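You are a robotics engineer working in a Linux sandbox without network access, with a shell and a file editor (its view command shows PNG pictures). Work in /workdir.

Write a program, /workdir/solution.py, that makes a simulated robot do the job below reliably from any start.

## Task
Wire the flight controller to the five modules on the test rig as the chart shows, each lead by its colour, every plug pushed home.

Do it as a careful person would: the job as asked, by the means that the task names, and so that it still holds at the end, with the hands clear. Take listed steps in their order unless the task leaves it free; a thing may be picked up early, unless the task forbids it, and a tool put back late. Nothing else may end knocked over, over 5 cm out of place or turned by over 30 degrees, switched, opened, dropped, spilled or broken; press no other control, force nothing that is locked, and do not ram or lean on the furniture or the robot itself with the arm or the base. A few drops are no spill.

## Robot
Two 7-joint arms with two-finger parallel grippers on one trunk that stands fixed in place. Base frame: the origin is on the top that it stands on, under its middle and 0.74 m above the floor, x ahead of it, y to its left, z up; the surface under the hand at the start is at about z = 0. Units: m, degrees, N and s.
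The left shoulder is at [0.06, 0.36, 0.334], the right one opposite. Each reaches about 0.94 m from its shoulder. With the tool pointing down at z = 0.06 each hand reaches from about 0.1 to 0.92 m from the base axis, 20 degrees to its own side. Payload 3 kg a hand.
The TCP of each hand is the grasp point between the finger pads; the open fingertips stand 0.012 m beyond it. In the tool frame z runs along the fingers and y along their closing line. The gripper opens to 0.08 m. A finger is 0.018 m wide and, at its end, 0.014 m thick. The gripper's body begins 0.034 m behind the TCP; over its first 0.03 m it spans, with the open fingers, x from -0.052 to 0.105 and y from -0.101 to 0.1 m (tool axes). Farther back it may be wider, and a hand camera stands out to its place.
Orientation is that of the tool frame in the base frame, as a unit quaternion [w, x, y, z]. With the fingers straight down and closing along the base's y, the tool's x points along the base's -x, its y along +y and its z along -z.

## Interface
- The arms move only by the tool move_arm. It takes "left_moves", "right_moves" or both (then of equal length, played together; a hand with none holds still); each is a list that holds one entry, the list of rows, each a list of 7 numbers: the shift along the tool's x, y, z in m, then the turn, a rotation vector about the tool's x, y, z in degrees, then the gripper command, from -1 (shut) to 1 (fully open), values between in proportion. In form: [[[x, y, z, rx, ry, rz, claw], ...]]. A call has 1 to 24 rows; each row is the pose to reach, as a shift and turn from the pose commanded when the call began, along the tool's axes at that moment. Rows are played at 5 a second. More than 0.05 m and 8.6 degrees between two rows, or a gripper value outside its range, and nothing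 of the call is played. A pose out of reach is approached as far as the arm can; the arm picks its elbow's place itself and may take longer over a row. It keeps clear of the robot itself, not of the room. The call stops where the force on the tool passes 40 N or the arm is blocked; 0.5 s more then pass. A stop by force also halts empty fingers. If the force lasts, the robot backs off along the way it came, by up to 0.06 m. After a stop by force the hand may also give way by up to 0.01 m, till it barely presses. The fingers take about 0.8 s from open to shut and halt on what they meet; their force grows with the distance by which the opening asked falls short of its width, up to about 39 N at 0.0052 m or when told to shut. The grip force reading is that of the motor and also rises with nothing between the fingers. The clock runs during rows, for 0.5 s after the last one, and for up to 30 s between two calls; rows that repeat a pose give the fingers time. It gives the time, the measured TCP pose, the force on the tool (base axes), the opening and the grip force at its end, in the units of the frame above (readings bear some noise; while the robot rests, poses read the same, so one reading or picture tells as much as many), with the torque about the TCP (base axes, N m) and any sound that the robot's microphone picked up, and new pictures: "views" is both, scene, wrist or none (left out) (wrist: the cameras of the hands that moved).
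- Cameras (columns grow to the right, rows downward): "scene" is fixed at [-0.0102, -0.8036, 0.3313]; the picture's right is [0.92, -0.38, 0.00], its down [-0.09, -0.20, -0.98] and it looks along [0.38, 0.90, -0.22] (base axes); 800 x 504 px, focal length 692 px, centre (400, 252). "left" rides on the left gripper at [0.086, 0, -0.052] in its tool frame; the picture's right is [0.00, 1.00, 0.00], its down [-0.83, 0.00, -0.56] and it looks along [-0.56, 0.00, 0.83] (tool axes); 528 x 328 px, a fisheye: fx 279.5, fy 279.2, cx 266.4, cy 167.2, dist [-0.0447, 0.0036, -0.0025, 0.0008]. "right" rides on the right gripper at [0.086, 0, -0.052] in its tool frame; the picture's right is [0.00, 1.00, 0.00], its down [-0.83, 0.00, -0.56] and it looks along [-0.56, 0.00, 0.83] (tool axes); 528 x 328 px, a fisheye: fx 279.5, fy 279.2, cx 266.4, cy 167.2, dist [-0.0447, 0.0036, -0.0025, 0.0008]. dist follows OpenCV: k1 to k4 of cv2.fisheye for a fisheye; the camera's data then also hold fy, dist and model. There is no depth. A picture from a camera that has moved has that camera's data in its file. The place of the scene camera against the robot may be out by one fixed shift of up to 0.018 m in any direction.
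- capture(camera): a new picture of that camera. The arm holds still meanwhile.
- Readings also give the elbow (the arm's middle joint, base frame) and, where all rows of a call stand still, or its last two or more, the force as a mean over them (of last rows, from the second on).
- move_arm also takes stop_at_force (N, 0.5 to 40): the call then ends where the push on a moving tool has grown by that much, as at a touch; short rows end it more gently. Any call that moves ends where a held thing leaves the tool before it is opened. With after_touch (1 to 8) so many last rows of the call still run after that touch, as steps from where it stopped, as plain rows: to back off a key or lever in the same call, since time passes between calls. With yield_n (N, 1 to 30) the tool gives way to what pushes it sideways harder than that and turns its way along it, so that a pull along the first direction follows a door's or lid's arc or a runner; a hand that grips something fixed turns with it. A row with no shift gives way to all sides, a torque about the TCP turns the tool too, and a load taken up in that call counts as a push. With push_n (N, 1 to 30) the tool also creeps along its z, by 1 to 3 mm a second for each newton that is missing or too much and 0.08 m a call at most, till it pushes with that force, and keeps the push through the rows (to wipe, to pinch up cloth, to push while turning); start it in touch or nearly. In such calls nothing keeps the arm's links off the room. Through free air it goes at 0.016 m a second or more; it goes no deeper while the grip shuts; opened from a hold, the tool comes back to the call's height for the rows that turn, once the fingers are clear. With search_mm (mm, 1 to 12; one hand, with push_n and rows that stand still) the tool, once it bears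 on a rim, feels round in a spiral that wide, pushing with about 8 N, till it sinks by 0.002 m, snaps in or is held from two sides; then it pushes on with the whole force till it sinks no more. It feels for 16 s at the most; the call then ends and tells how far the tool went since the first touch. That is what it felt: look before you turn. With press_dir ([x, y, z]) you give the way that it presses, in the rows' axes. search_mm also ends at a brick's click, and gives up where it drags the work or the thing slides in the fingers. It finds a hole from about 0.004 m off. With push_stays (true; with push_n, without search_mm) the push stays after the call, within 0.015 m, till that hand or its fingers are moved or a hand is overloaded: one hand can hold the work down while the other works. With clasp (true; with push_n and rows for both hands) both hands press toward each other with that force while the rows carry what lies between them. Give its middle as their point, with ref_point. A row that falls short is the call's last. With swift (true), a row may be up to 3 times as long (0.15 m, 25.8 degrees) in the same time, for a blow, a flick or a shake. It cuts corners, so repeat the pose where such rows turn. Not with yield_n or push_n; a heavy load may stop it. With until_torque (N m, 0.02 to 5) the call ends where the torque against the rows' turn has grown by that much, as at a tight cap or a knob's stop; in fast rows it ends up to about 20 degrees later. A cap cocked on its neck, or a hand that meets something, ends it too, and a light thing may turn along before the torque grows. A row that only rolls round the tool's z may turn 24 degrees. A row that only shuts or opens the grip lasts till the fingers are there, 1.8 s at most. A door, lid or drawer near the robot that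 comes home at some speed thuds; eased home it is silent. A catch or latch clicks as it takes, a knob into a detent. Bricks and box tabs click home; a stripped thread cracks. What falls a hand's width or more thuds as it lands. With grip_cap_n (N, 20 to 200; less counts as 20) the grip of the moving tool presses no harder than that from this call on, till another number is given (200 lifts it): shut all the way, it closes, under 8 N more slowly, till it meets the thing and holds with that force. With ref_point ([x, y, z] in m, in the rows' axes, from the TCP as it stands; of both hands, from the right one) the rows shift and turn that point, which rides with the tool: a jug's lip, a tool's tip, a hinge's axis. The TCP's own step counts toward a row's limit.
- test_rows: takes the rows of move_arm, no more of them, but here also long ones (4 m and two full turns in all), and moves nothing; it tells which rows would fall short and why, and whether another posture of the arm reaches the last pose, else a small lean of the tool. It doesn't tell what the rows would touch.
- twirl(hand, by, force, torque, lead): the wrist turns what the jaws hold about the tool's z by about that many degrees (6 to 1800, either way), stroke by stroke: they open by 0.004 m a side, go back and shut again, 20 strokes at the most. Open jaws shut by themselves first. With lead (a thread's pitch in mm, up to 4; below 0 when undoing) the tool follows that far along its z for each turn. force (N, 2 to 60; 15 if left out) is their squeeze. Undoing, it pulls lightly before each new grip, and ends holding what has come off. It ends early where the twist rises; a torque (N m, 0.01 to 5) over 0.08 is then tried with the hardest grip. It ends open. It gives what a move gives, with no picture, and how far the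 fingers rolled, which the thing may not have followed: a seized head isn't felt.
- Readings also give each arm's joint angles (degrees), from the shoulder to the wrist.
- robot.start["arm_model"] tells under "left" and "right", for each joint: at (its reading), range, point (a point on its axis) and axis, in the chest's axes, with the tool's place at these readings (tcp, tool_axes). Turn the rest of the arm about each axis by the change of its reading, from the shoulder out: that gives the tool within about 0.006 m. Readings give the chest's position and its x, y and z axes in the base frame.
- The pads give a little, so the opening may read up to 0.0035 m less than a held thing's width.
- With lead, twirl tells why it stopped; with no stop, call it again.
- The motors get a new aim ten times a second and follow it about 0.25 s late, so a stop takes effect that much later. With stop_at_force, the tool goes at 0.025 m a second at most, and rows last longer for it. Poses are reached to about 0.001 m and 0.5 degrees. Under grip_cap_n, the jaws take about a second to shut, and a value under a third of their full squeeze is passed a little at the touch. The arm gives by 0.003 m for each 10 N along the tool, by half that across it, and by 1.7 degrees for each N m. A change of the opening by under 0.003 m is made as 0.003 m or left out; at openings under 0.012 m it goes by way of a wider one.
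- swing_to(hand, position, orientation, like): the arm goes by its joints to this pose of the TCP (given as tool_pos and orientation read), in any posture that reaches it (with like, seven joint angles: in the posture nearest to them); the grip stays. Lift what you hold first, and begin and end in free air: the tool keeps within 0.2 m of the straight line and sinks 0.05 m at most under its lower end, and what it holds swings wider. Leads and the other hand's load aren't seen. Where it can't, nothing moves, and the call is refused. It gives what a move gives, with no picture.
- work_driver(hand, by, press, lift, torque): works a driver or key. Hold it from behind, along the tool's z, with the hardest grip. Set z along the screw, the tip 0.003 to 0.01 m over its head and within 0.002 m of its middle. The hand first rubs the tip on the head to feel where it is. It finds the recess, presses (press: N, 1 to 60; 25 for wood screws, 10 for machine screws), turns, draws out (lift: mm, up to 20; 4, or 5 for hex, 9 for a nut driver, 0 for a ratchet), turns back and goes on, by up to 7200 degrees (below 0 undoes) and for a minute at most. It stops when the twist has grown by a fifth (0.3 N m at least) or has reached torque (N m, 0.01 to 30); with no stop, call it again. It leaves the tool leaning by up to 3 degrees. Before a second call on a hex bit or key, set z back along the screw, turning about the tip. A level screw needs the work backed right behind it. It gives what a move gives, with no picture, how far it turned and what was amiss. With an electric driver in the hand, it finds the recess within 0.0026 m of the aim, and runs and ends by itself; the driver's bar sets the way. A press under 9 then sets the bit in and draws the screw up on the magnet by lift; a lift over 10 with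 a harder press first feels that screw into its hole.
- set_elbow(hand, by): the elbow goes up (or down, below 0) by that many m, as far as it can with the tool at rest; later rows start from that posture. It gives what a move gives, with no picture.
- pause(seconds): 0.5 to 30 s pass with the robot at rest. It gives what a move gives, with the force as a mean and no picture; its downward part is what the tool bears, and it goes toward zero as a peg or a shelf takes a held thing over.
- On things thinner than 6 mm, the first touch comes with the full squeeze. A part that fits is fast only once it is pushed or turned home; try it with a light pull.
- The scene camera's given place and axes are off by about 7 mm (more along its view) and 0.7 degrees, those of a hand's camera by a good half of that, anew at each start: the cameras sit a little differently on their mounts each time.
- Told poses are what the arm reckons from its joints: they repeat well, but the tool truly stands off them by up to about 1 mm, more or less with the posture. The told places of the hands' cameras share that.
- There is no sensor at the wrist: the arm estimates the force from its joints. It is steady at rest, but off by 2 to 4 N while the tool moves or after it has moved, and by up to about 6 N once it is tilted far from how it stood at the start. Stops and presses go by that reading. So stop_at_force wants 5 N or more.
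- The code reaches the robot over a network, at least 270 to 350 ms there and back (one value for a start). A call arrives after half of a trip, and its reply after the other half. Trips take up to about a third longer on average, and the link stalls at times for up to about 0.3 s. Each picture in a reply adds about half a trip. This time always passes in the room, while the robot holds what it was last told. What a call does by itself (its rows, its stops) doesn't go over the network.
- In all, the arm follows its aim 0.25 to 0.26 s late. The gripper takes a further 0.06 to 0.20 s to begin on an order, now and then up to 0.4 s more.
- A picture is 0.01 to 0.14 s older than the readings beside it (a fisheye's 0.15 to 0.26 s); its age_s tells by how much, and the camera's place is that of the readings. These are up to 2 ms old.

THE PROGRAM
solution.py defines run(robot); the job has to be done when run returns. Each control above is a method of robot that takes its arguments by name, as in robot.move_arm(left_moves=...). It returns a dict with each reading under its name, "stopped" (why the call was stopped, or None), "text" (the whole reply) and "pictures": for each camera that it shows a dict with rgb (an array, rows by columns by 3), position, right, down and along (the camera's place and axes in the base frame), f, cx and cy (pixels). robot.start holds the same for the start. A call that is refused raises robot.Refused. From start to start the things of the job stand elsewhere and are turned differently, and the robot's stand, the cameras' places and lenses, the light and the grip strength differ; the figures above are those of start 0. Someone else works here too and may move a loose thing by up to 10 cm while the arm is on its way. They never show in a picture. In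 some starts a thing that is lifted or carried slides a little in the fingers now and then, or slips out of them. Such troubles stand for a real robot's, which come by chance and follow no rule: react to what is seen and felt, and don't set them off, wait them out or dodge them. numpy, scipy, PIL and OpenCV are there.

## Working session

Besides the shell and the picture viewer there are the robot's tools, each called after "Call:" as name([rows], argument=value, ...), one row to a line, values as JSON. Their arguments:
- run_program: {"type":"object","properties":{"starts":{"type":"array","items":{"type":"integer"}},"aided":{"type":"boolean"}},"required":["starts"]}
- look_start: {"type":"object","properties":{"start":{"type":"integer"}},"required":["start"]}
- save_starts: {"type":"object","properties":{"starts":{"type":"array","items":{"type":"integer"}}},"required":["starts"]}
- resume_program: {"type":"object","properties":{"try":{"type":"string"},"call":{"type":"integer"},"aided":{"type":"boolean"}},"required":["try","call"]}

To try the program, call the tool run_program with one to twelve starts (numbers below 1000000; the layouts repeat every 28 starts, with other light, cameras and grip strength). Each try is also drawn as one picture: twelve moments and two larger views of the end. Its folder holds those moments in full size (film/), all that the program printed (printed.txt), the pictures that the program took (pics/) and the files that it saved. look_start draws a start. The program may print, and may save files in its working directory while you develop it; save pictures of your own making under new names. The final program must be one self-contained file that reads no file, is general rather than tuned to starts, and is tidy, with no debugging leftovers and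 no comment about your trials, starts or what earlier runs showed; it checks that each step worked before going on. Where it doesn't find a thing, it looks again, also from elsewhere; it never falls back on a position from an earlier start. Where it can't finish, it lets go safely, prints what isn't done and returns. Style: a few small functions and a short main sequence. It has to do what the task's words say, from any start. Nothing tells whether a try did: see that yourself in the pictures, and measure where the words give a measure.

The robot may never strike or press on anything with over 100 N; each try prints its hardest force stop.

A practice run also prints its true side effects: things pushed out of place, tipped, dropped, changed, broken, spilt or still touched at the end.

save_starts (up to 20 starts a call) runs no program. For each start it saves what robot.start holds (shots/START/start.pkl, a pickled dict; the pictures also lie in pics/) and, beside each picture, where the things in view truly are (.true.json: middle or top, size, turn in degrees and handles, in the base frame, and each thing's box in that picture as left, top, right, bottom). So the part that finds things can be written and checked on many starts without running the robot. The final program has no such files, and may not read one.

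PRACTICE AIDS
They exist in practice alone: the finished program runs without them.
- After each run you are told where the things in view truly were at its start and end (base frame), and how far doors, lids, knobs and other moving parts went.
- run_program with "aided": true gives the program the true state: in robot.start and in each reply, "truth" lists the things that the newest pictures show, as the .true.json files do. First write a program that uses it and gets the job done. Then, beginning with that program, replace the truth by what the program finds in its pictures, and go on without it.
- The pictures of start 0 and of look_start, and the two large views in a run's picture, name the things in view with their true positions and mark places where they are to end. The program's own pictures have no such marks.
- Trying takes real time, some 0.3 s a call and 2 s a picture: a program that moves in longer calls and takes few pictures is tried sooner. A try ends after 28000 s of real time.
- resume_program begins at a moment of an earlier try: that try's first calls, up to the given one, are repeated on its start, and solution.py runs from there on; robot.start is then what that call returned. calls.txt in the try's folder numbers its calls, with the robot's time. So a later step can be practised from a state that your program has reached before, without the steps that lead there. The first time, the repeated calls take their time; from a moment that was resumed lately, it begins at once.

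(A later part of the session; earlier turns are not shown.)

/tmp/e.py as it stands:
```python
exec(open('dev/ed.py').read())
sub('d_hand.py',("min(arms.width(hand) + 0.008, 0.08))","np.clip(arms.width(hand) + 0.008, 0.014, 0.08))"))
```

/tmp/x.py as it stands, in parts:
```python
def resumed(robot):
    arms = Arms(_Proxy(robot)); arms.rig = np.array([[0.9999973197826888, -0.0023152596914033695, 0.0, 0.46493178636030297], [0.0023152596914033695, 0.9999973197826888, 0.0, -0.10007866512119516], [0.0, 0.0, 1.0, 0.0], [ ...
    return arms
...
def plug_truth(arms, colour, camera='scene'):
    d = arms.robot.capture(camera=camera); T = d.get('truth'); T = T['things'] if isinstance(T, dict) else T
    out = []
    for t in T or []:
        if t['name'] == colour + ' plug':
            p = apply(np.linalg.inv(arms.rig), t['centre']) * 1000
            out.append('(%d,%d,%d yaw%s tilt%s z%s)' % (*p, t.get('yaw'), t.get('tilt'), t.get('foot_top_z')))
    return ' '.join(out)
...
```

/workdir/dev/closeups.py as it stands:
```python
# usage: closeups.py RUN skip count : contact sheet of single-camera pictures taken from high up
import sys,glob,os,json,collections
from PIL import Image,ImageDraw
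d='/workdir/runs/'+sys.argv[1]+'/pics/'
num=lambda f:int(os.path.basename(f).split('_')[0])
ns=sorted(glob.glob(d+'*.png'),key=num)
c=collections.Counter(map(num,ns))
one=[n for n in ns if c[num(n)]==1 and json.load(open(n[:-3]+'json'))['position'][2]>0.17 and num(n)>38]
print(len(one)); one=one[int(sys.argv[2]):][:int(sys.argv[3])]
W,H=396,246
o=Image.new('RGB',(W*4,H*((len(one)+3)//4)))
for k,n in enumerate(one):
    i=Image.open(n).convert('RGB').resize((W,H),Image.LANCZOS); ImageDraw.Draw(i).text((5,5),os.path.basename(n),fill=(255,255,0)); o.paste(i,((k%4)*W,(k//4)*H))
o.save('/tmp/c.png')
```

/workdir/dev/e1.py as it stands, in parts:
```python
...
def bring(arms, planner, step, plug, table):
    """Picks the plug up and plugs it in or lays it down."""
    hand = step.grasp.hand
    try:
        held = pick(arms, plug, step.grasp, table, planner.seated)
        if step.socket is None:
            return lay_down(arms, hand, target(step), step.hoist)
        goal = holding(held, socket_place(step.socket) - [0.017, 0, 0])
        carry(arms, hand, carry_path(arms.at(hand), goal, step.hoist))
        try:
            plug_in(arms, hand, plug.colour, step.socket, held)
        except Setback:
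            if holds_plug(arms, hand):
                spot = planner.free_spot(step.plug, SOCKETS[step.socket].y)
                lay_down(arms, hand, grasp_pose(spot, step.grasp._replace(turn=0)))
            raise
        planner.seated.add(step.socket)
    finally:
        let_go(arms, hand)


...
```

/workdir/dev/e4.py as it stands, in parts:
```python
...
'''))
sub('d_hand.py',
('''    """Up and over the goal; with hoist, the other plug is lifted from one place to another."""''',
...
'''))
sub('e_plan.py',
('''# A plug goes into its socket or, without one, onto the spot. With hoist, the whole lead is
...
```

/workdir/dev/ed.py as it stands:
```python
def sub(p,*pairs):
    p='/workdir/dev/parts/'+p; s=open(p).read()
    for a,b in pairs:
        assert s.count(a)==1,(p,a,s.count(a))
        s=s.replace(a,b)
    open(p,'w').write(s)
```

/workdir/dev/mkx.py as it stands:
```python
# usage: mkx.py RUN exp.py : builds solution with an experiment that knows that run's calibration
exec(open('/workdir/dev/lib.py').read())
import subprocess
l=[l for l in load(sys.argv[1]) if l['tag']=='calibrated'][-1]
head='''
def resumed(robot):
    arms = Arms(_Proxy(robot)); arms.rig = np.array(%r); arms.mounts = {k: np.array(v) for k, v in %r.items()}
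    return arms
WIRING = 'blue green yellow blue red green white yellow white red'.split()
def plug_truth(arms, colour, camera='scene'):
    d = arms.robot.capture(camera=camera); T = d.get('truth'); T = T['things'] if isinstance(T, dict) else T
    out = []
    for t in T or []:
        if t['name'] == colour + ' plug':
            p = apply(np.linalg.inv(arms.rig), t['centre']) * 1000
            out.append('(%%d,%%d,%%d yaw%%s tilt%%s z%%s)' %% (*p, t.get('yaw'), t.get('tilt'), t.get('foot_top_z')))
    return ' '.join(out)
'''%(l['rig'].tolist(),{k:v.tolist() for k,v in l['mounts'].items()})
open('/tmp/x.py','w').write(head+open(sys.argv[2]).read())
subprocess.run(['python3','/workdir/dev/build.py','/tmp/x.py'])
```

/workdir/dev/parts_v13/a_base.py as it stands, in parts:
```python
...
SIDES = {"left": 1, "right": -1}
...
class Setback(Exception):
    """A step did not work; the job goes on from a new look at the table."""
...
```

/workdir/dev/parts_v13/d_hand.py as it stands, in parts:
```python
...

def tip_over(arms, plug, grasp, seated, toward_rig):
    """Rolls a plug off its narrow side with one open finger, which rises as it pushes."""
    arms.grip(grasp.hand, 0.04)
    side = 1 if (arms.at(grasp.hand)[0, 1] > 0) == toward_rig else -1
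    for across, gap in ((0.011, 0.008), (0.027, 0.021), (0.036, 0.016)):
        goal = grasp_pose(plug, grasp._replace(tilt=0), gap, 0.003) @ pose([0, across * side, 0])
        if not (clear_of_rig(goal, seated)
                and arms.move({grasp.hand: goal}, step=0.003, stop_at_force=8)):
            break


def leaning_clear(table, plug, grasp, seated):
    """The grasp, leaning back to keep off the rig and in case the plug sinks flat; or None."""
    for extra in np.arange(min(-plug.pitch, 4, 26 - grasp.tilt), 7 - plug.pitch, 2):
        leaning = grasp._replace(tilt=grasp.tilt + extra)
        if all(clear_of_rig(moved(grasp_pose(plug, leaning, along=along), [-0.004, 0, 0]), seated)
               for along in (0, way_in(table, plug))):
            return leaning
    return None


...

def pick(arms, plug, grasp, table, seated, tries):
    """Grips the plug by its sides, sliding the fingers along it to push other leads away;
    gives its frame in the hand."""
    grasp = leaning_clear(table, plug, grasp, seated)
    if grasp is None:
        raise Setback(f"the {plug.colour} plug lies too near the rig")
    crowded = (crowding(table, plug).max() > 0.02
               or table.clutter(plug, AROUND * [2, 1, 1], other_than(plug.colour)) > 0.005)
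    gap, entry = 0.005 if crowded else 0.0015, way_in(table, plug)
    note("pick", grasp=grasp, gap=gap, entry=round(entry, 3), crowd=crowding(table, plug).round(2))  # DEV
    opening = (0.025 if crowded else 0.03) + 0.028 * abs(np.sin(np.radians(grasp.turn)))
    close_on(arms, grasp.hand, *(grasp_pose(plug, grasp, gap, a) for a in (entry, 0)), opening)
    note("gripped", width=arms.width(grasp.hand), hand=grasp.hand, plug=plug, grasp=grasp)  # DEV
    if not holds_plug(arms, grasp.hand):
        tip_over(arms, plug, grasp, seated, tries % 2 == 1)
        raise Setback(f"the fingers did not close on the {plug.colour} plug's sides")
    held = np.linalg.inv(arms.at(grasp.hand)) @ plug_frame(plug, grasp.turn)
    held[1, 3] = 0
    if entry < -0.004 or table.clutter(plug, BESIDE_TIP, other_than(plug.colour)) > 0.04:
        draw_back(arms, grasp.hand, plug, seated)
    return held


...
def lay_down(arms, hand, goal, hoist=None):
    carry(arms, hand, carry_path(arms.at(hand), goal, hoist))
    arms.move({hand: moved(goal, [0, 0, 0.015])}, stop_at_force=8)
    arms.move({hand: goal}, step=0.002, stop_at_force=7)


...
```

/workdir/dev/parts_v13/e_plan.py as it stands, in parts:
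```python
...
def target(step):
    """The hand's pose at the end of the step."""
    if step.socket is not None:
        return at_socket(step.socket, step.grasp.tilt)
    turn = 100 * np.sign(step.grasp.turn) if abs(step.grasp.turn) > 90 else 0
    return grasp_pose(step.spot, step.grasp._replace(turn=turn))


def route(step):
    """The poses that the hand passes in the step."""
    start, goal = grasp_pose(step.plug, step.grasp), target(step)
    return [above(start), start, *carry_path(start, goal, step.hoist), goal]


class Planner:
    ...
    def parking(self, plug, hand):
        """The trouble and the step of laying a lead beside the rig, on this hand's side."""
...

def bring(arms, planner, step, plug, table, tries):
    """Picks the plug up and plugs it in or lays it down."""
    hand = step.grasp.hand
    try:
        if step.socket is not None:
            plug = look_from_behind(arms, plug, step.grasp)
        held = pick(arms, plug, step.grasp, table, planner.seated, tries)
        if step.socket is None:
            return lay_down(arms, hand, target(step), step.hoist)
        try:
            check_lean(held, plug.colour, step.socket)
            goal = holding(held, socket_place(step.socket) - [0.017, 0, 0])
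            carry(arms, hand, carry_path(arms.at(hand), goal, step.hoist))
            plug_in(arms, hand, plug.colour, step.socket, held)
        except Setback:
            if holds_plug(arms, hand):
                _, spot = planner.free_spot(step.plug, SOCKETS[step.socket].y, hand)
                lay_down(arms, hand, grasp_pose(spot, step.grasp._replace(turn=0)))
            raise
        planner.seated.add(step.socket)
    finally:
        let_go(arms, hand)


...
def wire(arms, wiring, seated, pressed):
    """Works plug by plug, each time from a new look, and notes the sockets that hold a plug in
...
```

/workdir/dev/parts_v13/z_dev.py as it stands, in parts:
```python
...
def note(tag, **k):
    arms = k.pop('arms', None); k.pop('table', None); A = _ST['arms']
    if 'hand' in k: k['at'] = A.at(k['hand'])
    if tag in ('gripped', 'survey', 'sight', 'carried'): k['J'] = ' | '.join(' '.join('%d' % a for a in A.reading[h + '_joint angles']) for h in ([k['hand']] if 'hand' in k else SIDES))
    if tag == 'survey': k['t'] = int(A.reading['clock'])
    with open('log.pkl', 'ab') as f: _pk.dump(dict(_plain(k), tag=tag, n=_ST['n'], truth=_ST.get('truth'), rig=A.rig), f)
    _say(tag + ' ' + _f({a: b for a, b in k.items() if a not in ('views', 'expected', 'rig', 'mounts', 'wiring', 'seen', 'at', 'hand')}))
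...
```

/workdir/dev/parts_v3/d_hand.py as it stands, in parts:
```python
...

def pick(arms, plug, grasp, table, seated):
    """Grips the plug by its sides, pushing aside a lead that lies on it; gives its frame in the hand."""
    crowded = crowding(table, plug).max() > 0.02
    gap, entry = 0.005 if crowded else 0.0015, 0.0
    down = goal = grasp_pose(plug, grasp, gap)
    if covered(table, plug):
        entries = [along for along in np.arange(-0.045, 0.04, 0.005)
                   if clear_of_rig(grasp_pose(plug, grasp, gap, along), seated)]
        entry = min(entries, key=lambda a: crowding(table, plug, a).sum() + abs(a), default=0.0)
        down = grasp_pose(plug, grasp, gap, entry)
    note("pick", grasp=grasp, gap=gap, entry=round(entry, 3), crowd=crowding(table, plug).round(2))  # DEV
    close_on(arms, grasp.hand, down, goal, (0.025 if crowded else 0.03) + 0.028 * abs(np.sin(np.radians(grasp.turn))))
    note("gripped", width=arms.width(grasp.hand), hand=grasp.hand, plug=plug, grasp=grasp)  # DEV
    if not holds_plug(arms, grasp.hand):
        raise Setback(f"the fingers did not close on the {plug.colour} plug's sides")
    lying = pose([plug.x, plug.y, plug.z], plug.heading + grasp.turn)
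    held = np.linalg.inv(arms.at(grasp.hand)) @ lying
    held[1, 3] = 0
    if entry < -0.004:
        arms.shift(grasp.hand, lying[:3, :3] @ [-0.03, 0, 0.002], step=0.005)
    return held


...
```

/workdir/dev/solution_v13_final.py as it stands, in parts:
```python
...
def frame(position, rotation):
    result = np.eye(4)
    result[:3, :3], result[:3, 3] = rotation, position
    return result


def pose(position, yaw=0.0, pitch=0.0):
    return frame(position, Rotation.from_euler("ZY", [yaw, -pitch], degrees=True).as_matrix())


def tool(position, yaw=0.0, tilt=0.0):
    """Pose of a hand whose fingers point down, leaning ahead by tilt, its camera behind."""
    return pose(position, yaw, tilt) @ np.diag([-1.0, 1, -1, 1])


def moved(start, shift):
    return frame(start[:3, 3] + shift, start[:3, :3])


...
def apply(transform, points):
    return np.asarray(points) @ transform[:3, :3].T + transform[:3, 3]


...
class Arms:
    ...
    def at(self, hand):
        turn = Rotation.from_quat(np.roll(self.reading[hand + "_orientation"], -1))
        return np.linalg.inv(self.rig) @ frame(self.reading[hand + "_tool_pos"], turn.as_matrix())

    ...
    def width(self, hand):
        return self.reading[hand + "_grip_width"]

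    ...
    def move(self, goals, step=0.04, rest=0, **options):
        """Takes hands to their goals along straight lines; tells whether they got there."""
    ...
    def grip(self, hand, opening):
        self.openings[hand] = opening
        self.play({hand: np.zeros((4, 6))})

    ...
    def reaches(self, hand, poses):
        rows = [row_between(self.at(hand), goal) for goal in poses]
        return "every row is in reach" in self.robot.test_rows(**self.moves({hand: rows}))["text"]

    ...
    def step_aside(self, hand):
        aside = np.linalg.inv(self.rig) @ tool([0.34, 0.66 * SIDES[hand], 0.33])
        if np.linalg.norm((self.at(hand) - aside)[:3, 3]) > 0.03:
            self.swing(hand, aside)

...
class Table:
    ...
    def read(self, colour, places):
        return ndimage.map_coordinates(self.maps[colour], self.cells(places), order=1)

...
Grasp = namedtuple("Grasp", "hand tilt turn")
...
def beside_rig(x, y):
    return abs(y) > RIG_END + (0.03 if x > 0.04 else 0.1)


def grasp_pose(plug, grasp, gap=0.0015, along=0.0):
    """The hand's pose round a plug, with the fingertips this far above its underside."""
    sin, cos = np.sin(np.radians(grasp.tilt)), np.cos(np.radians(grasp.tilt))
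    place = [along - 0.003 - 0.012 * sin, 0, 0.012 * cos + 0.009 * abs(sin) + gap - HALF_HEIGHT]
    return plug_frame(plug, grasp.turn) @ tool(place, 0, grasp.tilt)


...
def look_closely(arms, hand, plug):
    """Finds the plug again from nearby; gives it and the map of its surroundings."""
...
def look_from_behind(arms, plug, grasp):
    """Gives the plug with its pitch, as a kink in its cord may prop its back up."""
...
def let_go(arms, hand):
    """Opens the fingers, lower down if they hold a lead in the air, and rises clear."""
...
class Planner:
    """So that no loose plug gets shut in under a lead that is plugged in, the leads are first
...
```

```bash
cd /workdir && python3 dev/offcal.py 049_start317 0.465 -0.05 && sed -n 380,394p runs/049_start317/calls.txt | tr '\n' ';' && python3 - <<'E'
exec(open('dev/ed.py').read())
sub('d_hand.py',
('''def tip_over(arms, plug, grasp, seated, toward_rig):''',
'''def holds_plug_on_edge(arms, hand):
    return abs(arms.width(hand) - 0.0132) < 0.0013


def tip_over(arms, plug, grasp, seated, toward_rig):'''),
('''def pick(arms, plug, grasp, table, seated, tries):
    """Grips the plug by its sides, sliding the fingers along it to push other leads away;
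    gives its frame in the hand."""''',
'''def pick(arms, plug, grasp, table, seated):
    """Grips the plug by its sides, sliding the fingers along it to push other leads away;
    gives its frame in the hand, or None if the fingers close on anything else."""'''),
('''        tip_over(arms, plug, grasp, seated, tries % 2 == 1)
        raise Setback(f"the fingers did not close on the {plug.colour} plug's sides")
''','''        return None
'''))
sub('e_plan.py',
('''def bring(arms, planner, step, plug, table, tries):''',
'''def set_flat(arms, planner, step, plug, tries):
    """Gets a plug off its narrow side. Where a twist in a loose lead keeps it there, the lead is
    first lifted, so that it hangs straight, and laid beside the rig."""
    hand = step.grasp.hand
    if step.hoist and tries > 1 and holds_plug_on_edge(arms, hand):
        aside = planner.parking(step.plug, hand)[1]._replace(grasp=step.grasp)
        if arms.reaches(hand, route(aside)[2:]):
            note("relay", step=aside)  # DEV
            lay_down(arms, hand, target(aside), aside.hoist)
            plug = aside.spot._replace(heading=-step.grasp.turn)
    tip_over(arms, plug, step.grasp, planner.seated, tries % 2 == 1)


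def bring(arms, planner, step, plug, table, tries):'''),
('''        held = pick(arms, plug, step.grasp, table, planner.seated, tries)
''','''        held = pick(arms, plug, step.grasp, table, planner.seated)
        if held is None:
            set_flat(arms, planner, step, plug, tries)
            raise Setback(f"the fingers did not close on the {plug.colour} plug's sides")
'''))
E
grep -n "def plug_frame" -A6 dev/parts/*.py; grep -n "^def tool" -A6 dev/parts/a_base.py;  grep -n "^def pose" -A6 dev/parts/a_base.py; grep -n "^Plug" -B2 -A2 dev/parts/*.py
cat > dev/x_edge.py <<'E'
def run(robot):
    arms = resumed(robot); _ST['arms'] = arms
    seated, pressed = set(), set()
    global survey, advance
    old, old_advance, count = survey, advance, [0]
    class Done(Exception): pass
    def survey(*a):
        r = old(*a); count[0] += 1
        if count[0] == 1: arms.latched = len(r[1])
        _print(count[0], plug_truth(arms, COLOUR))
        if count[0] > ROUNDS: raise Done
        return r
    try: wire(arms, WIRING, seated, pressed)
    except Done: pass
    for hand in SIDES: arms.step_aside(hand)
E

```

```text
True [ 0.46 -0.05] Counter({'left': 35, 'right': 35})
380 1224.4 s move_arm;381 1226.3 s move_arm;382 1230.4 s move_arm;383 1231.5 s move_arm;384 1233.3 s move_arm;385 1235.2 s swing_to;386 1237.1 s swing_to;387 1239.8 s move_arm;388 1243.6 s move_arm;389 1246.7 s move_arm;390 1250.8 s swing_to;391 1253.4 s swing_to;392 1255.8 s move_arm;393 1256.5 s test_rows;394 1259.2 s move_arm;dev/parts/c_table.py:19:def plug_frame(plug, turn=0.0):
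dev/parts/c_table.py-20-    return pose([plug.x, plug.y, plug.z], plug.heading + turn, plug.pitch)
dev/parts/c_table.py-21-
dev/parts/c_table.py-22-
dev/parts/c_table.py-23-def other_than(colour):
dev/parts/c_table.py-24-    return [other for other in LEADS if other != colour]
dev/parts/c_table.py-25-
56:def tool(position, yaw=0.0, tilt=0.0):
57-    """Pose of a hand whose fingers point down, leaning ahead by tilt, its camera behind."""
58-    return pose(position, yaw, tilt) @ np.diag([-1.0, 1, -1, 1])
59-
60-
61-def moved(start, shift):
62-    return frame(start[:3, 3] + shift, start[:3, :3])
52:def pose(position, yaw=0.0, pitch=0.0):
53-    return frame(position, Rotation.from_euler("ZY", [yaw, -pitch], degrees=True).as_matrix())
54-
55-
56-def tool(position, yaw=0.0, tilt=0.0):
57-    """Pose of a hand whose fingers point down, leaning ahead by tilt, its camera behind."""
58-    return pose(position, yaw, tilt) @ np.diag([-1.0, 1, -1, 1])
dev/parts/c_table.py-1-# ---------------------------------------------------------------- plugs on the table
dev/parts/c_table.py-2-
dev/parts/c_table.py:3:Plug = namedtuple("Plug", "colour x y heading score z pitch", defaults=(0.0, HALF_HEIGHT, 0.0))
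dev/parts/c_table.py-4-
dev/parts/c_table.py-5-BODY = grid(np.linspace(-0.0115, 0.0115, 9), np.linspace(-0.0075, 0.0075, 6))
```

```bash
cd /workdir && (cat dev/x_edge.py; echo "COLOUR, ROUNDS = 'white', 6") > /tmp/e.py && python3 dev/mkx.py 049_start315 /tmp/e.py
```

```text
1437 lines
```

Call:
resume_program(try="049_start315", call=141, aided=true)

```text
start 315: the program ran to its end; ended at 1106 s after 216 calls; force stops 0; side effects: none; picture: runs/050_start315/film.png
truly, at the start (base frame, m): yellow lead middle [0.258, -0.294, 0.004]; yellow plug middle [0.373, -0.246, 0.007], turned -91.0 degrees; yellow plug middle [0.368, -0.349, 0.007], turned -93.0 degrees; blue lead middle [0.185, 0.163, 0.003]; blue plug middle [0.302, 0.203, 0.007], turned -96.0 degrees; blue plug middle [0.291, 0.1, 0.007], turned -96.0 degrees; red lead middle [0.261, -0.072, 0.003]; red plug middle [0.32, 0.035, 0.007], turned -54.0 degrees; red plug middle [0.389, -0.053, 0.007], turned -59.0 degrees; green lead middle [0.317, -0.526, 0.003]; green plug middle [0.397, -0.431, 0.007], turned -65.0 degrees; green plug middle [0.441, -0.525, 0.007], turned -65.0 degrees; white lead middle [0.248, -0.191, 0.005]; white plug middle [0.336, -0.108, 0.007], turned -75.0 degrees; white plug middle [0.374, -0.205, 0.007], turned -71.0 degrees; wiring chart middle [0.669, -0.139, 0.133], turned -91.0 degrees
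truly, at the end (base frame, m): yellow lead middle [0.315, -0.216, 0.009]; yellow plug middle [0.355, -0.064, 0.008], turned -35.0 degrees; yellow plug middle [0.452, -0.285, 0.036], turned -90.0 degrees; blue lead middle [0.434, -0.515, 0.003]; blue plug middle [0.602, -0.595, 0.008], turned -112.0 degrees; blue plug middle [0.292, -0.586, 0.007], turned 150.0 degrees; red lead middle [0.416, -0.703, 0.004]; red plug middle [0.263, -0.602, 0.007], turned 45.0 degrees; red plug middle [0.598, -0.67, 0.009], turned -75.0 degrees; green lead middle [0.35, -0.064, 0.014]; green plug middle [0.452, 0.035, 0.036], turned -90.0 degrees; green plug middle [0.452, -0.165, 0.036], turned -90.0 degrees; white lead middle [0.427, 0.335, 0.013]; white plug middle [0.604, 0.348, 0.014], turned -18.0 degrees; white plug middle [0.246, 0.349, 0.007], turned -115.0 degrees
1 (-111,55,9 yaw30.0 tilt90 z[0.0, 0.018]) (-125,44,12 yaw-77.0 tilt74 z[-0.002, 0.027])
[21] Trying again: the fingers did not close on the white plug's sides.
2 (-108,17,9 yaw-14.0 tilt90 z[0.0, 0.018]) (-127,33,13 yaw-81.0 tilt68 z[-0.003, 0.03])
[56] Trying again: the fingers did not close on the white plug's sides.
3 (141,497,14 yaw-18.0 tilt67 z[-0.004, 0.031]) (-216,499,7 yaw-116.0 tilt90 z[0.0, 0.014])
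[80] Trying again: the lead slipped out of the fingers.
4 (141,497,14 yaw-18.0 tilt67 z[-0.004, 0.031]) (-216,499,7 yaw-116.0 tilt90 z[0.0, 0.014])
5 (141,497,14 yaw-18.0 tilt67 z[-0.004, 0.031]) (-216,499,7 yaw-116.0 tilt90 z[0.0, 0.014])
6 (141,497,14 yaw-18.0 tilt67 z[-0.004, 0.031]) (-216,499,7 yaw-116.0 tilt90 z[0.0, 0.014])
7 (141,497,14 yaw-18.0 tilt67 z[-0.004, 0.031]) (-216,499,7 yaw-115.0 tilt90 z[0.0, 0.014])
```

```bash
cd /workdir && python3 dev/tl.py 050_start315; cat runs/050_start315/notes.txt | sed -n 1,40p | cut -c1-220; python3 dev/closeups.py 050_start315 0 8
```

```text
5 .......... L0 $10.6 w(-128,38,-80) L/4/0 >130,510 ^-170,480 crowd[2.18 0] e-0.04 g14.4 => the fingers did not close on the w
27 .......... L0 $10.2 w(-108,19,-71) L/4/25 >130,510 ^-170,480 crowd[0 0.35] g13.3 !f [49>126,510,14 short2 F0,-1,0] => the fingers did not close on the w
62 .......... L0 $6.6 g(-25,-376,25) R/12/0 5 ^-185,145 heard: thud [77>0,-246,480 short354 F1,-1,0] => the lead slipped out of the finger
86 .......... L0 $7.1 g(-70,-283,28) R/12/0 1 ^-125,-15 crowd[0 0.23] SNAP7/-15 SNAP1/-23.4
131 .#........ L1 $0.6 g(-131,-27,-52) L/12/0 5 b-1.2 SNAP7/-15.2 SNAP1/-23.5
169 .#...#.... L2 $0.7 y(134,439,26) L/12/0 7 ^-110,85 b2.55 SNAP5/-12.1 SNAP1/-14.1 SNAP1/-19.8
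213 .#...#.#.. L3
  5 survey outs:(None None None None None None None None None None) latched:0 J:28 -1 -9 129 9 80 15 | -21 -2 4 130 -8 81 -13 t:522
  6 options best:((10.6 w(-128,38,-80 s0.98) left/4/0 >130,510 ^-170,480)) loose:(r(135,-520,14 s1.23) r(-202,-452,136 s1.21) y(-192,445,136 s1.24) y(130,441,32 s1.03) g(-69,-280,26 s1.37) g(-25,-376,24 s1.36) b(141,-446
  9 close plugs:(w(-127,42,-80 s1.14)) plug:w(-128,38,-80 s0.98)
 10 step step:w(-128,38,-80 s0.98) left/4/0 >130,510 ^-170,480
 10 pick grasp:left/4/0 gap:0.005 entry:-0.04 crowd:[2.18 0]
 16 gripped width:0.0144 plug:w(-127,42,-80 s1.14) grasp:left/4/0 J:44 33 12 128 -17 16 -9
 21 PRINT Trying again: the fingers did not close on the white plug's sides.
 27 survey outs:(None None None None None None None None None None) latched:0 J:-6 -27 24 153 16 68 6 | -10 -26 -6 154 -7 66 -11 t:572
 28 options best:((10.2 w(-108,19,-71 s0.91) left/4/25 >130,510 ^-170,480)) loose:(r(-201,-452,137 s1.26) r(135,-520,16 s1.13) y(-192,446,136 s1.34) y(135,440,23 s1.04) g(-25,-375,26 s1.36) g(-68,-281,25 s1.34) b(141,-44
 31 close plugs:(w(-109,17,-57 s1.07)) plug:w(-108,19,-71 s0.91)
 32 step step:w(-108,19,-71 s0.91) left/4/25 >130,510 ^-170,480
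 32 pick grasp:left/4/25 gap:0.005 entry:0 crowd:[0 0.35]
 37 gripped width:0.0133 plug:w(-109,17,-57 s1.07) grasp:left/4/25 J:58 35 0 122 -7 19 34
 38 relay step:w(-108,19,-71 s0.91) left/4/25 >130,510 ^-170,480
 47 carried J:36 27 -32 132 36 24 -26
 49    ! move_arm stopped in row 8 (left hand): the force on the tool changed by as much as was asked; the commanded pose now lies on the row's line, as far along as the tool got []
 49    ! move missed left:([0.126 0.51 0.0141] [0.0009 0 0.0028 0.105 0.128 -0.0748] [0.794 -1.8 0.8])
 56 PRINT Trying again: the fingers did not close on the white plug's sides.
 62 survey outs:(None None None None None None None None None None) latched:0 J:43 -11 -16 134 9 82 24 | -43 -13 18 135 -7 82 -23 t:699
 63 options best:((6.6 g(-25,-376,25 s1.32) right/12/0 5 ^-185,145)) loose:(r(-202,-452,136 s1.35) r(135,-520,15 s1.28) y(-193,446,136 s1.18) y(133,440,28 s1.10) g(-69,-281,25 s1.35) g(-25,-376,25 s1.32) b(141,-446,-19 s
 66 close plugs:(g(-26,-376,25 s1.39)) plug:g(-25,-376,25 s1.32)
 67 step step:g(-25,-376,25 s1.32) right/12/0 5 ^-185,145
 69 behind back:[0.3 -0.45] colour:green
 69 pick grasp:right/12/0 gap:0.0015 entry:0 crowd:[0 0]
 74 gripped width:0.017 plug:g(-26,-376,25 s1.39) grasp:right/12/0 J:-28 24 12 146 72 2 -115
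 77    ! move_arm stopped in row 1 (right hand): the held thing left the tool; the commanded pose is now the measured one ['heard: thud']
 77    ! move missed right:([0 -0.246 0.48] [-0.162 0.0875 -0.303 0 -0 0] [1.4 -1.3 0.3])
 80 PRINT Trying again: the lead slipped out of the fingers.
 86 survey outs:(None None None None None None None None None None) latched:0 J:-6 -27 25 153 16 68 7 | -10 -26 -5 154 -7 66 -11 t:754
 87 options best:((7.1 g(-70,-283,28 s1.35) right/12/0 1 ^-125,-15)) loose:(r(-201,-453,136 s1.28) r(135,-521,14 s1.14) y(-192,446,135 s1.34) y(136,441,25 s1.05) g(-70,-283,28 s1.35) g(-26,-362,38 s1.28) b(-188,-419,-126
 90 close plugs:(g(-71,-283,29 s1.40)) plug:g(-70,-283,28 s1.35)
 91 step step:g(-70,-283,28 s1.35) right/12/0 1 ^-125,-15
 93 behind back:[-0 -0.15] colour:green
 93 pick grasp:right/12/0 gap:0.005 entry:0 crowd:[0 0.23]
 98 gripped width:0.017 plug:g(-71,-283,29 s1.40) grasp:right/12/0 J:32 23 -33 154 105 18 -130
107 carried J:28 23 17 133 -45 21 87
108 held back:[-0.3 0] pitch:-1 edge:0.321 colour:green
108 sight hole:[0 -0.491 -0.258] J:31 29 13 129 -51 19 90
112 push depth:2.02 force:[-2.3 0.207 -2.8] snap:False
113 push depth:3.19 force:[-6.3 -0.58 0.2] snap:False
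13
```

View /workdir/runs/050_start315/film.png

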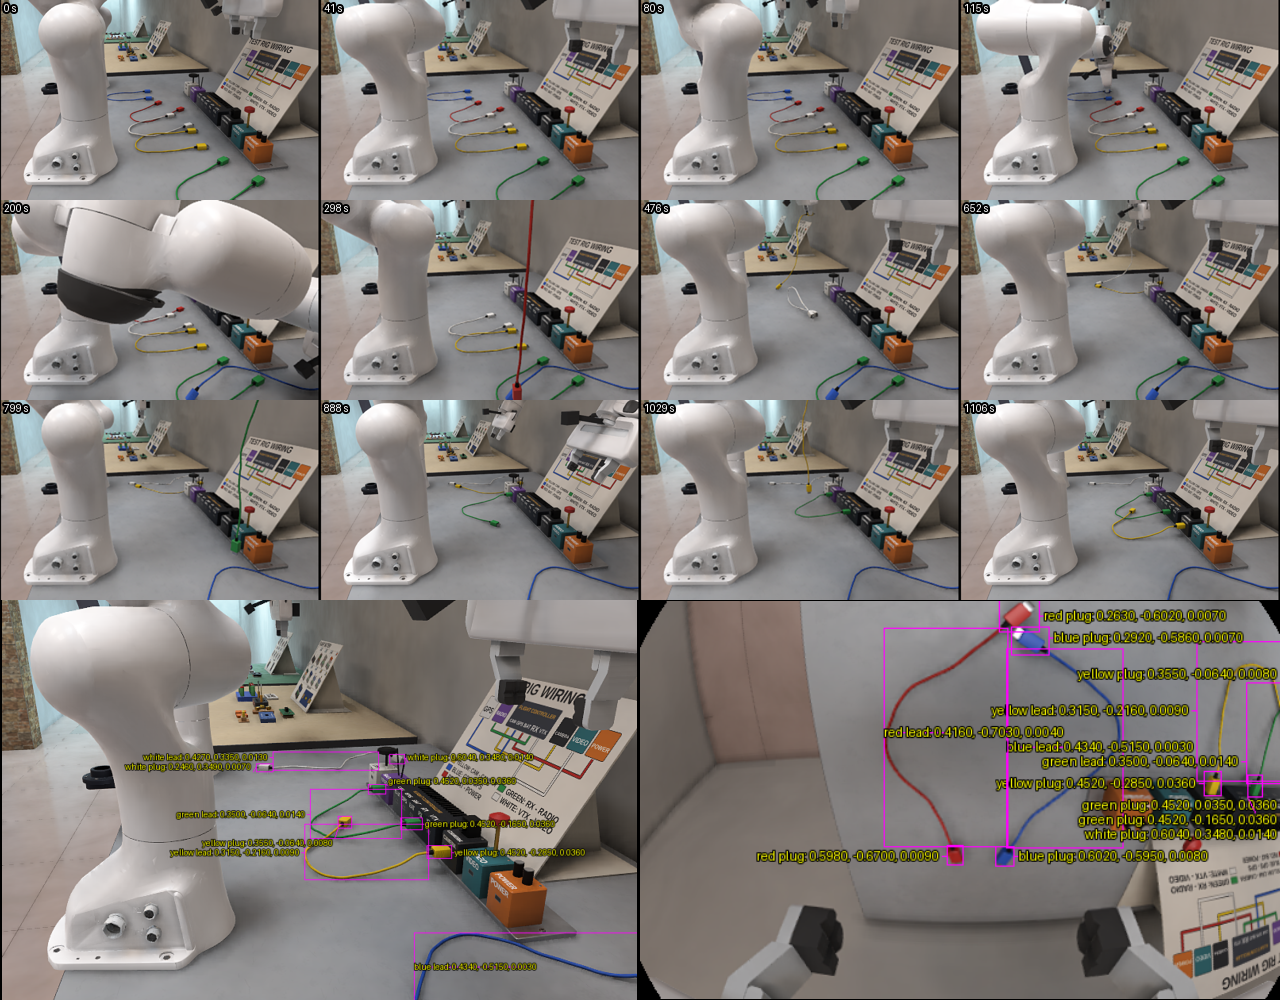

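```bash
cd /workdir && head -2 runs/050_start315/calls.txt; tail -4 runs/050_start315/calls.txt; (cat dev/x_edge.py; echo "COLOUR, ROUNDS = 'white', 14") > /tmp/e.py && python3 dev/mkx.py 049_start315 /tmp/e.py
```

```text
1 1.2 s move_arm
2 4.4 s move_arm
354 1098.5 s move_arm
355 1100.0 s capture
356 1103.5 s swing_to
357 1106.1 s swing_to
1437 lines
```

Call:
resume_program(try="050_start315", call=357, aided=true)

```text
start 315: the program ran to its end; ended at 2581 s after 544 calls; force stops 0; side effects: none; picture: runs/051_start315/film.png
truly, at the start (base frame, m): yellow lead middle [0.258, -0.294, 0.004]; yellow plug middle [0.373, -0.246, 0.007], turned -91.0 degrees; yellow plug middle [0.368, -0.349, 0.007], turned -93.0 degrees; blue lead middle [0.185, 0.163, 0.003]; blue plug middle [0.302, 0.203, 0.007], turned -96.0 degrees; blue plug middle [0.291, 0.1, 0.007], turned -96.0 degrees; red lead middle [0.261, -0.072, 0.003]; red plug middle [0.32, 0.035, 0.007], turned -54.0 degrees; red plug middle [0.389, -0.053, 0.007], turned -59.0 degrees; green lead middle [0.317, -0.526, 0.003]; green plug middle [0.397, -0.431, 0.007], turned -65.0 degrees; green plug middle [0.441, -0.525, 0.007], turned -65.0 degrees; white lead middle [0.248, -0.191, 0.005]; white plug middle [0.336, -0.108, 0.007], turned -75.0 degrees; white plug middle [0.374, -0.205, 0.007], turned -71.0 degrees; wiring chart middle [0.669, -0.139, 0.133], turned -91.0 degrees
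truly, at the end (base frame, m): yellow lead middle [0.353, -0.159, 0.013]; yellow plug middle [0.452, -0.045, 0.036], turned -89.0 degrees; yellow plug middle [0.448, -0.283, 0.035], turned -97.0 degrees; blue lead middle [0.354, 0.033, 0.024]; blue plug middle [0.452, 0.12, 0.036], turned -89.0 degrees; blue plug middle [0.452, -0.085, 0.036], turned 90.0 degrees; red lead middle [0.376, -0.28, 0.017]; red plug middle [0.452, -0.125, 0.036], turned -90.0 degrees; red plug middle [0.452, -0.435, 0.036], turned -91.0 degrees; green lead middle [0.367, -0.087, 0.018]; green plug middle [0.452, 0.035, 0.036], turned -89.0 degrees; green plug middle [0.452, -0.165, 0.036], turned 89.0 degrees; white lead middle [0.347, -0.295, 0.024]; white plug middle [0.452, -0.36, 0.036], turned 90.0 degrees; white plug middle [0.452, -0.205, 0.036], turned 90.0 degrees
1 (141,497,14 yaw-18.0 tilt67 z[-0.004, 0.031]) (-216,499,7 yaw-116.0 tilt90 z[0.0, 0.014])
[21] Trying again: the fingers did not close on the yellow plug's sides.
2 (141,497,14 yaw-18.0 tilt67 z[-0.004, 0.031]) (-216,499,7 yaw-116.0 tilt90 z[0.0, 0.014])
3 (141,497,14 yaw-18.0 tilt67 z[-0.004, 0.031]) (-216,499,7 yaw-116.0 tilt90 z[0.0, 0.014])
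[97] Trying again: the plug has slid back in the fingers.
4 (141,497,14 yaw-18.0 tilt67 z[-0.004, 0.031]) (-216,499,7 yaw-116.0 tilt90 z[0.0, 0.014])
5 (141,497,14 yaw-18.0 tilt67 z[-0.004, 0.031]) (-216,499,7 yaw-116.0 tilt90 z[0.0, 0.014])
6 (141,497,14 yaw-18.0 tilt67 z[-0.004, 0.031]) (-216,499,7 yaw-116.0 tilt90 z[0.0, 0.014])
[207] Trying again: the fingers did not close on the white plug's sides.
7 (146,513,13 yaw-13.0 tilt68 z[-0.003, 0.03]) (-216,499,7 yaw-116.0 tilt90 z[0.0, 0.014])
8 (146,513,13 yaw-13.0 tilt68 z[-0.003, 0.03]) (-216,499,7 yaw-116.0 tilt90 z[0.0, 0.014])
9 (146,513,13 yaw-13.0 tilt68 z[-0.003, 0.03]) (-216,499,7 yaw-116.0 tilt90 z[0.0, 0.014])
10 (146,513,13 yaw-13.0 tilt68 z[-0.003, 0.03]) (-216,499,7 yaw-116.0 tilt90 z[0.0, 0.014])
11 (146,513,13 yaw-13.0 tilt68 z[-0.003, 0.03]) (-216,499,7 yaw-116.0 tilt90 z[0.0, 0.014])
[412] Trying again: the fingers did not close on the white plug's sides.
12 (121,433,16 yaw22.0 tilt57 z[-0.005, 0.038]) (-176,420,7 yaw-138.0 tilt90 z[0.0, 0.014])
[449] Trying again: the fingers did not close on the white plug's sides.
13 (118,464,7 yaw77.0 tilt88 z[0.0, 0.015]) (-182,416,7 yaw-131.0 tilt90 z[0.0, 0.014])
14 (-13,-209,36 yaw90.0 tilt90 z[0.029, 0.043]) (-195,31,7 yaw177.0 tilt90 z[0.0, 0.014])
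15 (-13,-209,36 yaw90.0 tilt90 z[0.029, 0.043]) (-12,-54,36 yaw90.0 tilt91 z[0.028, 0.043])
```

```bash
cd /workdir && python3 dev/tl.py 051_start315 | cut -c1-330; grep relay runs/051_start315/notes.txt; python3 dev/closeups.py 051_start315 0 100; python3 dev/closeups.py 051_start315 14 12
```

```text
5 .......#.. L0 $1.4 y(-118,101,78) R/12/0 2 b10.9 crowd[0 0.19] g0.0 => the fingers did not close on the y
27 .......#.. L1 $2.5 y(-100,103,49) L/12/-12 2 b2.25 crowd[0 0.19] SNAP5/-11.5 SNAP1/-17.4
63 ..#....#.. L2 $1.3 g(-33,185,13) L/22/-12 5 ^-125,185 held(0.6,-3.15,1.8) feel8.64 => the plug has slid back in the fing
103 ..#....#.. L2 $0.2 g(-94,18,3) L/12/0 5 ^-125,185 b1.95 crowd[0 0.11] held(-0.15,-3.3,1.4) !f feel2.98 SNAP6/-14.6 SNAP1/-18.5
150 ..#..#.#.. L3 $1.5 g(-119,96,86) R/12/0 1 b2.1 crowd[0 0.1] SNAP6/-16.4 SNAP1/-23.1
188 .##..#.#.. L4 $12.8 w(149,495,-29) L/0/0 6 ^-185,-130 b7.2 g13.3 => the fingers did not close on the w
213 .##..#.#.. L4 $0.5 b(141,-447,-19) R/25/0 0 ^-200,105 b2.7 SNAP6/-8.3 SNAP1/-16.5 SNAP1/-21.5
257 ###..#.#.. L5 $1.4 b(-233,106,-127) L/12/0 3 SNAP6/-15.6 SNAP1/-21.2
294 ####.#.#.. L6 $7.6 r(135,-520,15) R/0/0 9 ^-110,-55 b1.65 nohole nohole nohole !f feel0.719 nohole nohole nohole SNAP6/-20.4
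344 ####.#.#.# L7 $1.6 r(-107,-57,55) L/12/-25 4 SNAP5/-11.1 SNAP1/-15.4 SNAP1/-24
381 ######.#.# L8 $8.6 w(154,511,-21) L/25/0 8 ^-185,65 b7.2 g13.7 !f [405>122,440,16 short2 F1,0,0] => the fingers did not close on the w
418 ######.#.# L8 $7.7 w(131,428,-29) L/25/0 8 ^-185,65 b15.3 g13.3 !f [442>122,440,16 short6 F2,0,0] => the fingers did not close on the w
455 ######.#.# L8 $7.6 w(121,463,-13) L/25/0 8 ^-185,65 b-1.05 !reach(meet the other arm) [475>-55,-210,160 short80 F2,1,1] SNAP6/-11.8 SNAP1/-16.4 SNAP1/-21.7 !reach(meet the other arm) [494>-55,-208,160 short28 F2,0,-1] !reach(meet the other arm) [495>-124,-64,330 short229 F0,-1,0] !reach(meet the other arm) [496>-124,-64,330 
502 ######.### L9 $5.5 w(-197,30,89) R/0/0 6 b-1.35 nohole nohole nohole SNAP5/-11.5 SNAP1/-16.5 SNAP1/-25.2
541 ########## L10
394 relay step:w(154,511,-21 s1.01) left/25/0 >130,440 ^-170,410
431 relay step:w(131,428,-29 s0.69) left/25/0 >130,440 ^-170,410
29
29
```

View /tmp/c.png

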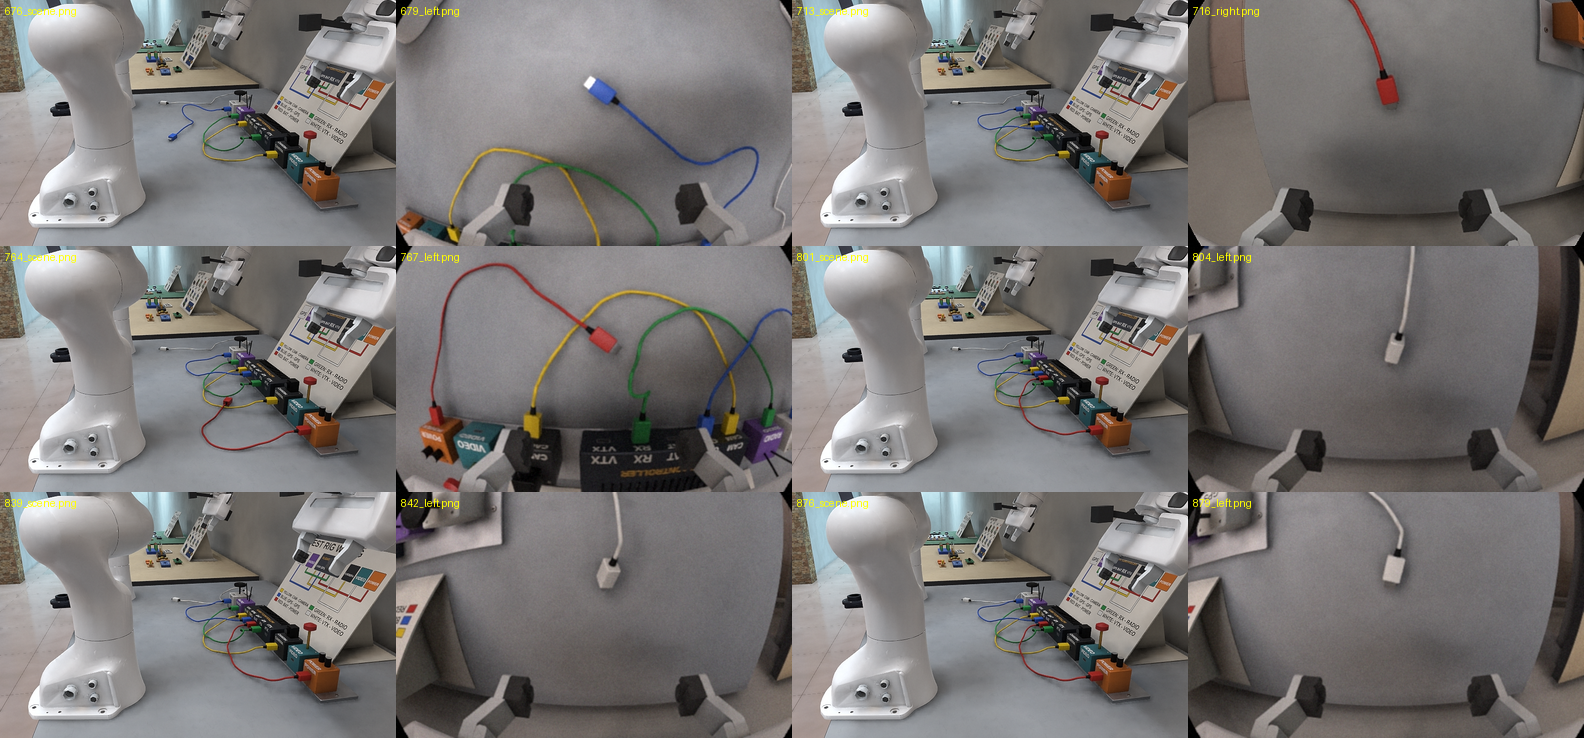

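```bash
cd /workdir && cat > dev/x_roll.py <<'E'
def rolled(start, centre, angle, rise):
    """start turned about the horizontal line through centre along the hand's heading"""
    axis = np.cross(start[:3, 1], [0, 0, 1]); axis /= np.linalg.norm(axis)
    R = Rotation.from_rotvec(axis * np.radians(angle)).as_matrix()
    return frame(centre + R @ (start[:3, 3] - centre) + [0, 0, rise], R @ start[:3, :3])
def zs(arms, h):
    T = arms.robot.capture(camera=h).get('truth'); T = T['things'] if isinstance(T, dict) else T
    P = [(np.linalg.norm(apply(np.linalg.inv(arms.rig), t['centre']) - arms.at(h)[:3, 3]), t) for t in T or [] if t['name'] == COLOUR + ' plug']
    if not P: return '?'
    t = min(P, key=lambda p: p[0])[1]
    return '(%d,%d,%d t%s %s)' % (*apply(np.linalg.inv(arms.rig), t['centre']) * 1000, t.get('tilt'), t.get('foot_top_z'))
def v0(arms, plug, grasp, side):
    h = grasp.hand; arms.grip(h, 0.04); out = [zs(arms, h)]
    for across, gap in ((0.011, 0.008), (0.027, 0.021), (0.036, 0.016)):
        goal = grasp_pose(plug, grasp._replace(tilt=0), gap, 0.003) @ pose([0, across * side, 0])
        arms.move({h: goal}, step=0.003, stop_at_force=8); out.append(zs(arms, h))
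    _print('  v0', *out)
def v2(arms, plug, grasp, side, angle=50, rise=0.05):
    h = grasp.hand; start = arms.at(h)
    arms.move({h: moved(start, [0, 0, rise])}, stop_at_force=12)
    ok = arms.move({h: rolled(start, start[:3, 3], angle * side, rise)}, stop_at_force=12); a = zs(arms, h)
    arms.grip(h, 0.05); b = zs(arms, h)
    arms.move({h: moved(start, [0, 0, rise + 0.03])}, stop_at_force=12)
    _print('  v2', ok, a, b)
def run(robot):
    arms = resumed(robot); _ST['arms'] = arms
    near = np.array(NEAR)
    for k in range(TRIES):
        table, outs = survey(arms, WIRING, 0)
        plug = min(Planner(arms, table, WIRING, set(outs)).loose[COLOUR], key=lambda p: np.hypot(*(near - p[1:3])))
        near = np.array(plug[1:3])
        grasp = Grasp(HAND, 4, 0)
        try:
            plug, table = look_closely(arms, HAND, plug)
            plug = look_from_behind(arms, plug, grasp)
            _print(k, 'before', _f(plug), 'pitch %.0f' % plug.pitch, zs(arms, HAND))
            held = pick(arms, plug, grasp, table, set(outs))
            _print('  width', arms.width(HAND), zs(arms, HAND))
            if held is None: VARIANT(arms, plug, grasp, SIDE * (-1) ** k)
        except Setback as e: _print(e); held = None
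        let_go(arms, HAND)
        _print('  after', zs(arms, HAND))
        if held is not None: break
E
(cat dev/x_roll.py; echo "COLOUR, HAND, NEAR, TRIES, VARIANT, SIDE = 'blue', 'left', (-0.115, -0.02), 4, v0, 1") > /tmp/e.py && python3 dev/mkx.py 049_start317 /tmp/e.py
```

```text
1465 lines
```

Call:
resume_program(try="049_start317", call=384, aided=true)

```text
start 317: the program ran to its end; ended at 1399 s after 74 calls; force stops 0; side effects: none; picture: runs/052_start317/film.png
truly, at the start (base frame, m): yellow lead middle [0.227, -0.183, 0.003]; yellow plug middle [0.345, -0.147, 0.007], turned -98.0 degrees; yellow plug middle [0.331, -0.25, 0.007], turned -98.0 degrees; blue lead middle [0.191, 0.157, 0.003]; blue plug middle [0.298, 0.219, 0.007], turned -85.0 degrees; blue plug middle [0.308, 0.115, 0.007], turned -85.0 degrees; red lead middle [0.238, 0.021, 0.004]; red plug middle [0.348, 0.063, 0.007], turned -97.0 degrees; red plug middle [0.352, -0.038, 0.007], turned -95.0 degrees; green lead middle [0.294, -0.306, 0.003]; green plug middle [0.42, -0.305, 0.007], turned -116.0 degrees; green plug middle [0.374, -0.399, 0.007], turned -116.0 degrees; white lead middle [0.284, 0.008, 0.003]; white plug middle [0.413, 0.042, 0.007], turned -97.0 degrees; white plug middle [0.373, -0.065, 0.007], turned -96.0 degrees; wiring chart middle [0.669, -0.05, 0.133], turned -90.0 degrees
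truly, at the end (base frame, m): yellow lead middle [0.356, -0.065, 0.015]; yellow plug middle [0.452, 0.055, 0.036], turned -89.0 degrees; yellow plug middle [0.452, -0.185, 0.036], turned -90.0 degrees; blue lead middle [0.358, 0.079, 0.026]; blue plug middle [0.335, 0.222, 0.011], turned 144.0 degrees; blue plug middle [0.368, -0.063, 0.009], turned 32.0 degrees; red lead middle [0.422, 0.327, 0.004]; red plug middle [0.597, 0.391, 0.009], turned -68.0 degrees; green lead middle [0.42, -0.531, 0.003]; green plug middle [0.271, -0.429, 0.007], turned 42.0 degrees; green plug middle [0.595, -0.49, 0.009], turned -72.0 degrees; white lead middle [0.345, -0.186, 0.015]; white plug middle [0.452, -0.105, 0.036], turned -90.0 degrees; white plug middle [0.452, -0.26, 0.036], turned -90.0 degrees; wiring chart middle [0.669, -0.05, 0.133], turned -90.0 degrees
0 before b(-102,-18,-60 s1.28) pitch -4 (-102,-17,9 t90 [0.0, 0.018])
  width 0.0133 (-101,-16,9 t90 [0.0, 0.018])
  v0 (-101,-16,9 t90 [0.0, 0.018]) (-101,-16,9 t90 [0.0, 0.018]) (-97,-13,9 t90 [0.0, 0.018]) (-95,-12,9 t89 [0.0, 0.018])
  after (-95,-12,9 t90 [0.0, 0.018])
1 before b(-96,-14,-60 s1.27) pitch -4 (-95,-12,9 t90 [0.0, 0.018])
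the blue plug lies too near the rig
  after (-95,-12,9 t90 [0.0, 0.018])
2 before b(-96,-13,-60 s1.27) pitch -4 (-95,-12,9 t90 [0.0, 0.018])
the blue plug lies too near the rig
  after (-95,-12,9 t90 [0.0, 0.018])
3 before b(-97,-14,-60 s1.26) pitch -5 (-95,-12,9 t90 [0.0, 0.018])
the blue plug lies too near the rig
  after (-95,-12,9 t90 [0.0, 0.018])
```

```bash
cd /workdir && python3 - <<'E'
s=open('dev/x_roll.py').read()
s=s.replace("grasp = Grasp(HAND, 4, 0)","grasp = Grasp(HAND, 14, 0)")
s=s.replace('''    h = grasp.hand; start = arms.at(h)
    arms.move({h: moved(start, [0, 0, rise])}, stop_at_force=12)
''','''    h = grasp.hand; start = arms.at(h)
    arms.move({h: moved(start, [0, 0, rise])}, stop_at_force=12)
    if not beside_rig(plug.x, plug.y):
        start = tool([min(start[0, 3], -0.13), start[1, 3], start[2, 3]], np.clip(plug.heading, -30, 30), 14)
        arms.move({h: moved(start, [0, 0, rise])}, stop_at_force=12)
''')
s+='''
def v3(arms, plug, grasp, side):
    h = grasp.hand; arms.grip(h, 0.04); out = [zs(arms, h)]
    for across, gap in ((0.011, 0.014), (0.018, 0.0155), (0.024, 0.0165), (0.030, 0.016), (0.036, 0.014)):
        goal = grasp_pose(plug, grasp._replace(tilt=0), gap, 0.003) @ pose([0, across * side, 0])
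        arms.move({h: goal}, step=0.003, stop_at_force=8); out.append(zs(arms, h))
    _print('  v3', *out)
'''
open('dev/x_roll.py','w').write(s)
E
(cat dev/x_roll.py; echo "COLOUR, HAND, NEAR, TRIES, VARIANT, SIDE = 'blue', 'left', (-0.115, -0.02), 4, v2, 1") > /tmp/e.py && python3 dev/mkx.py 049_start317 /tmp/e.py
```

```text
1475 lines
```

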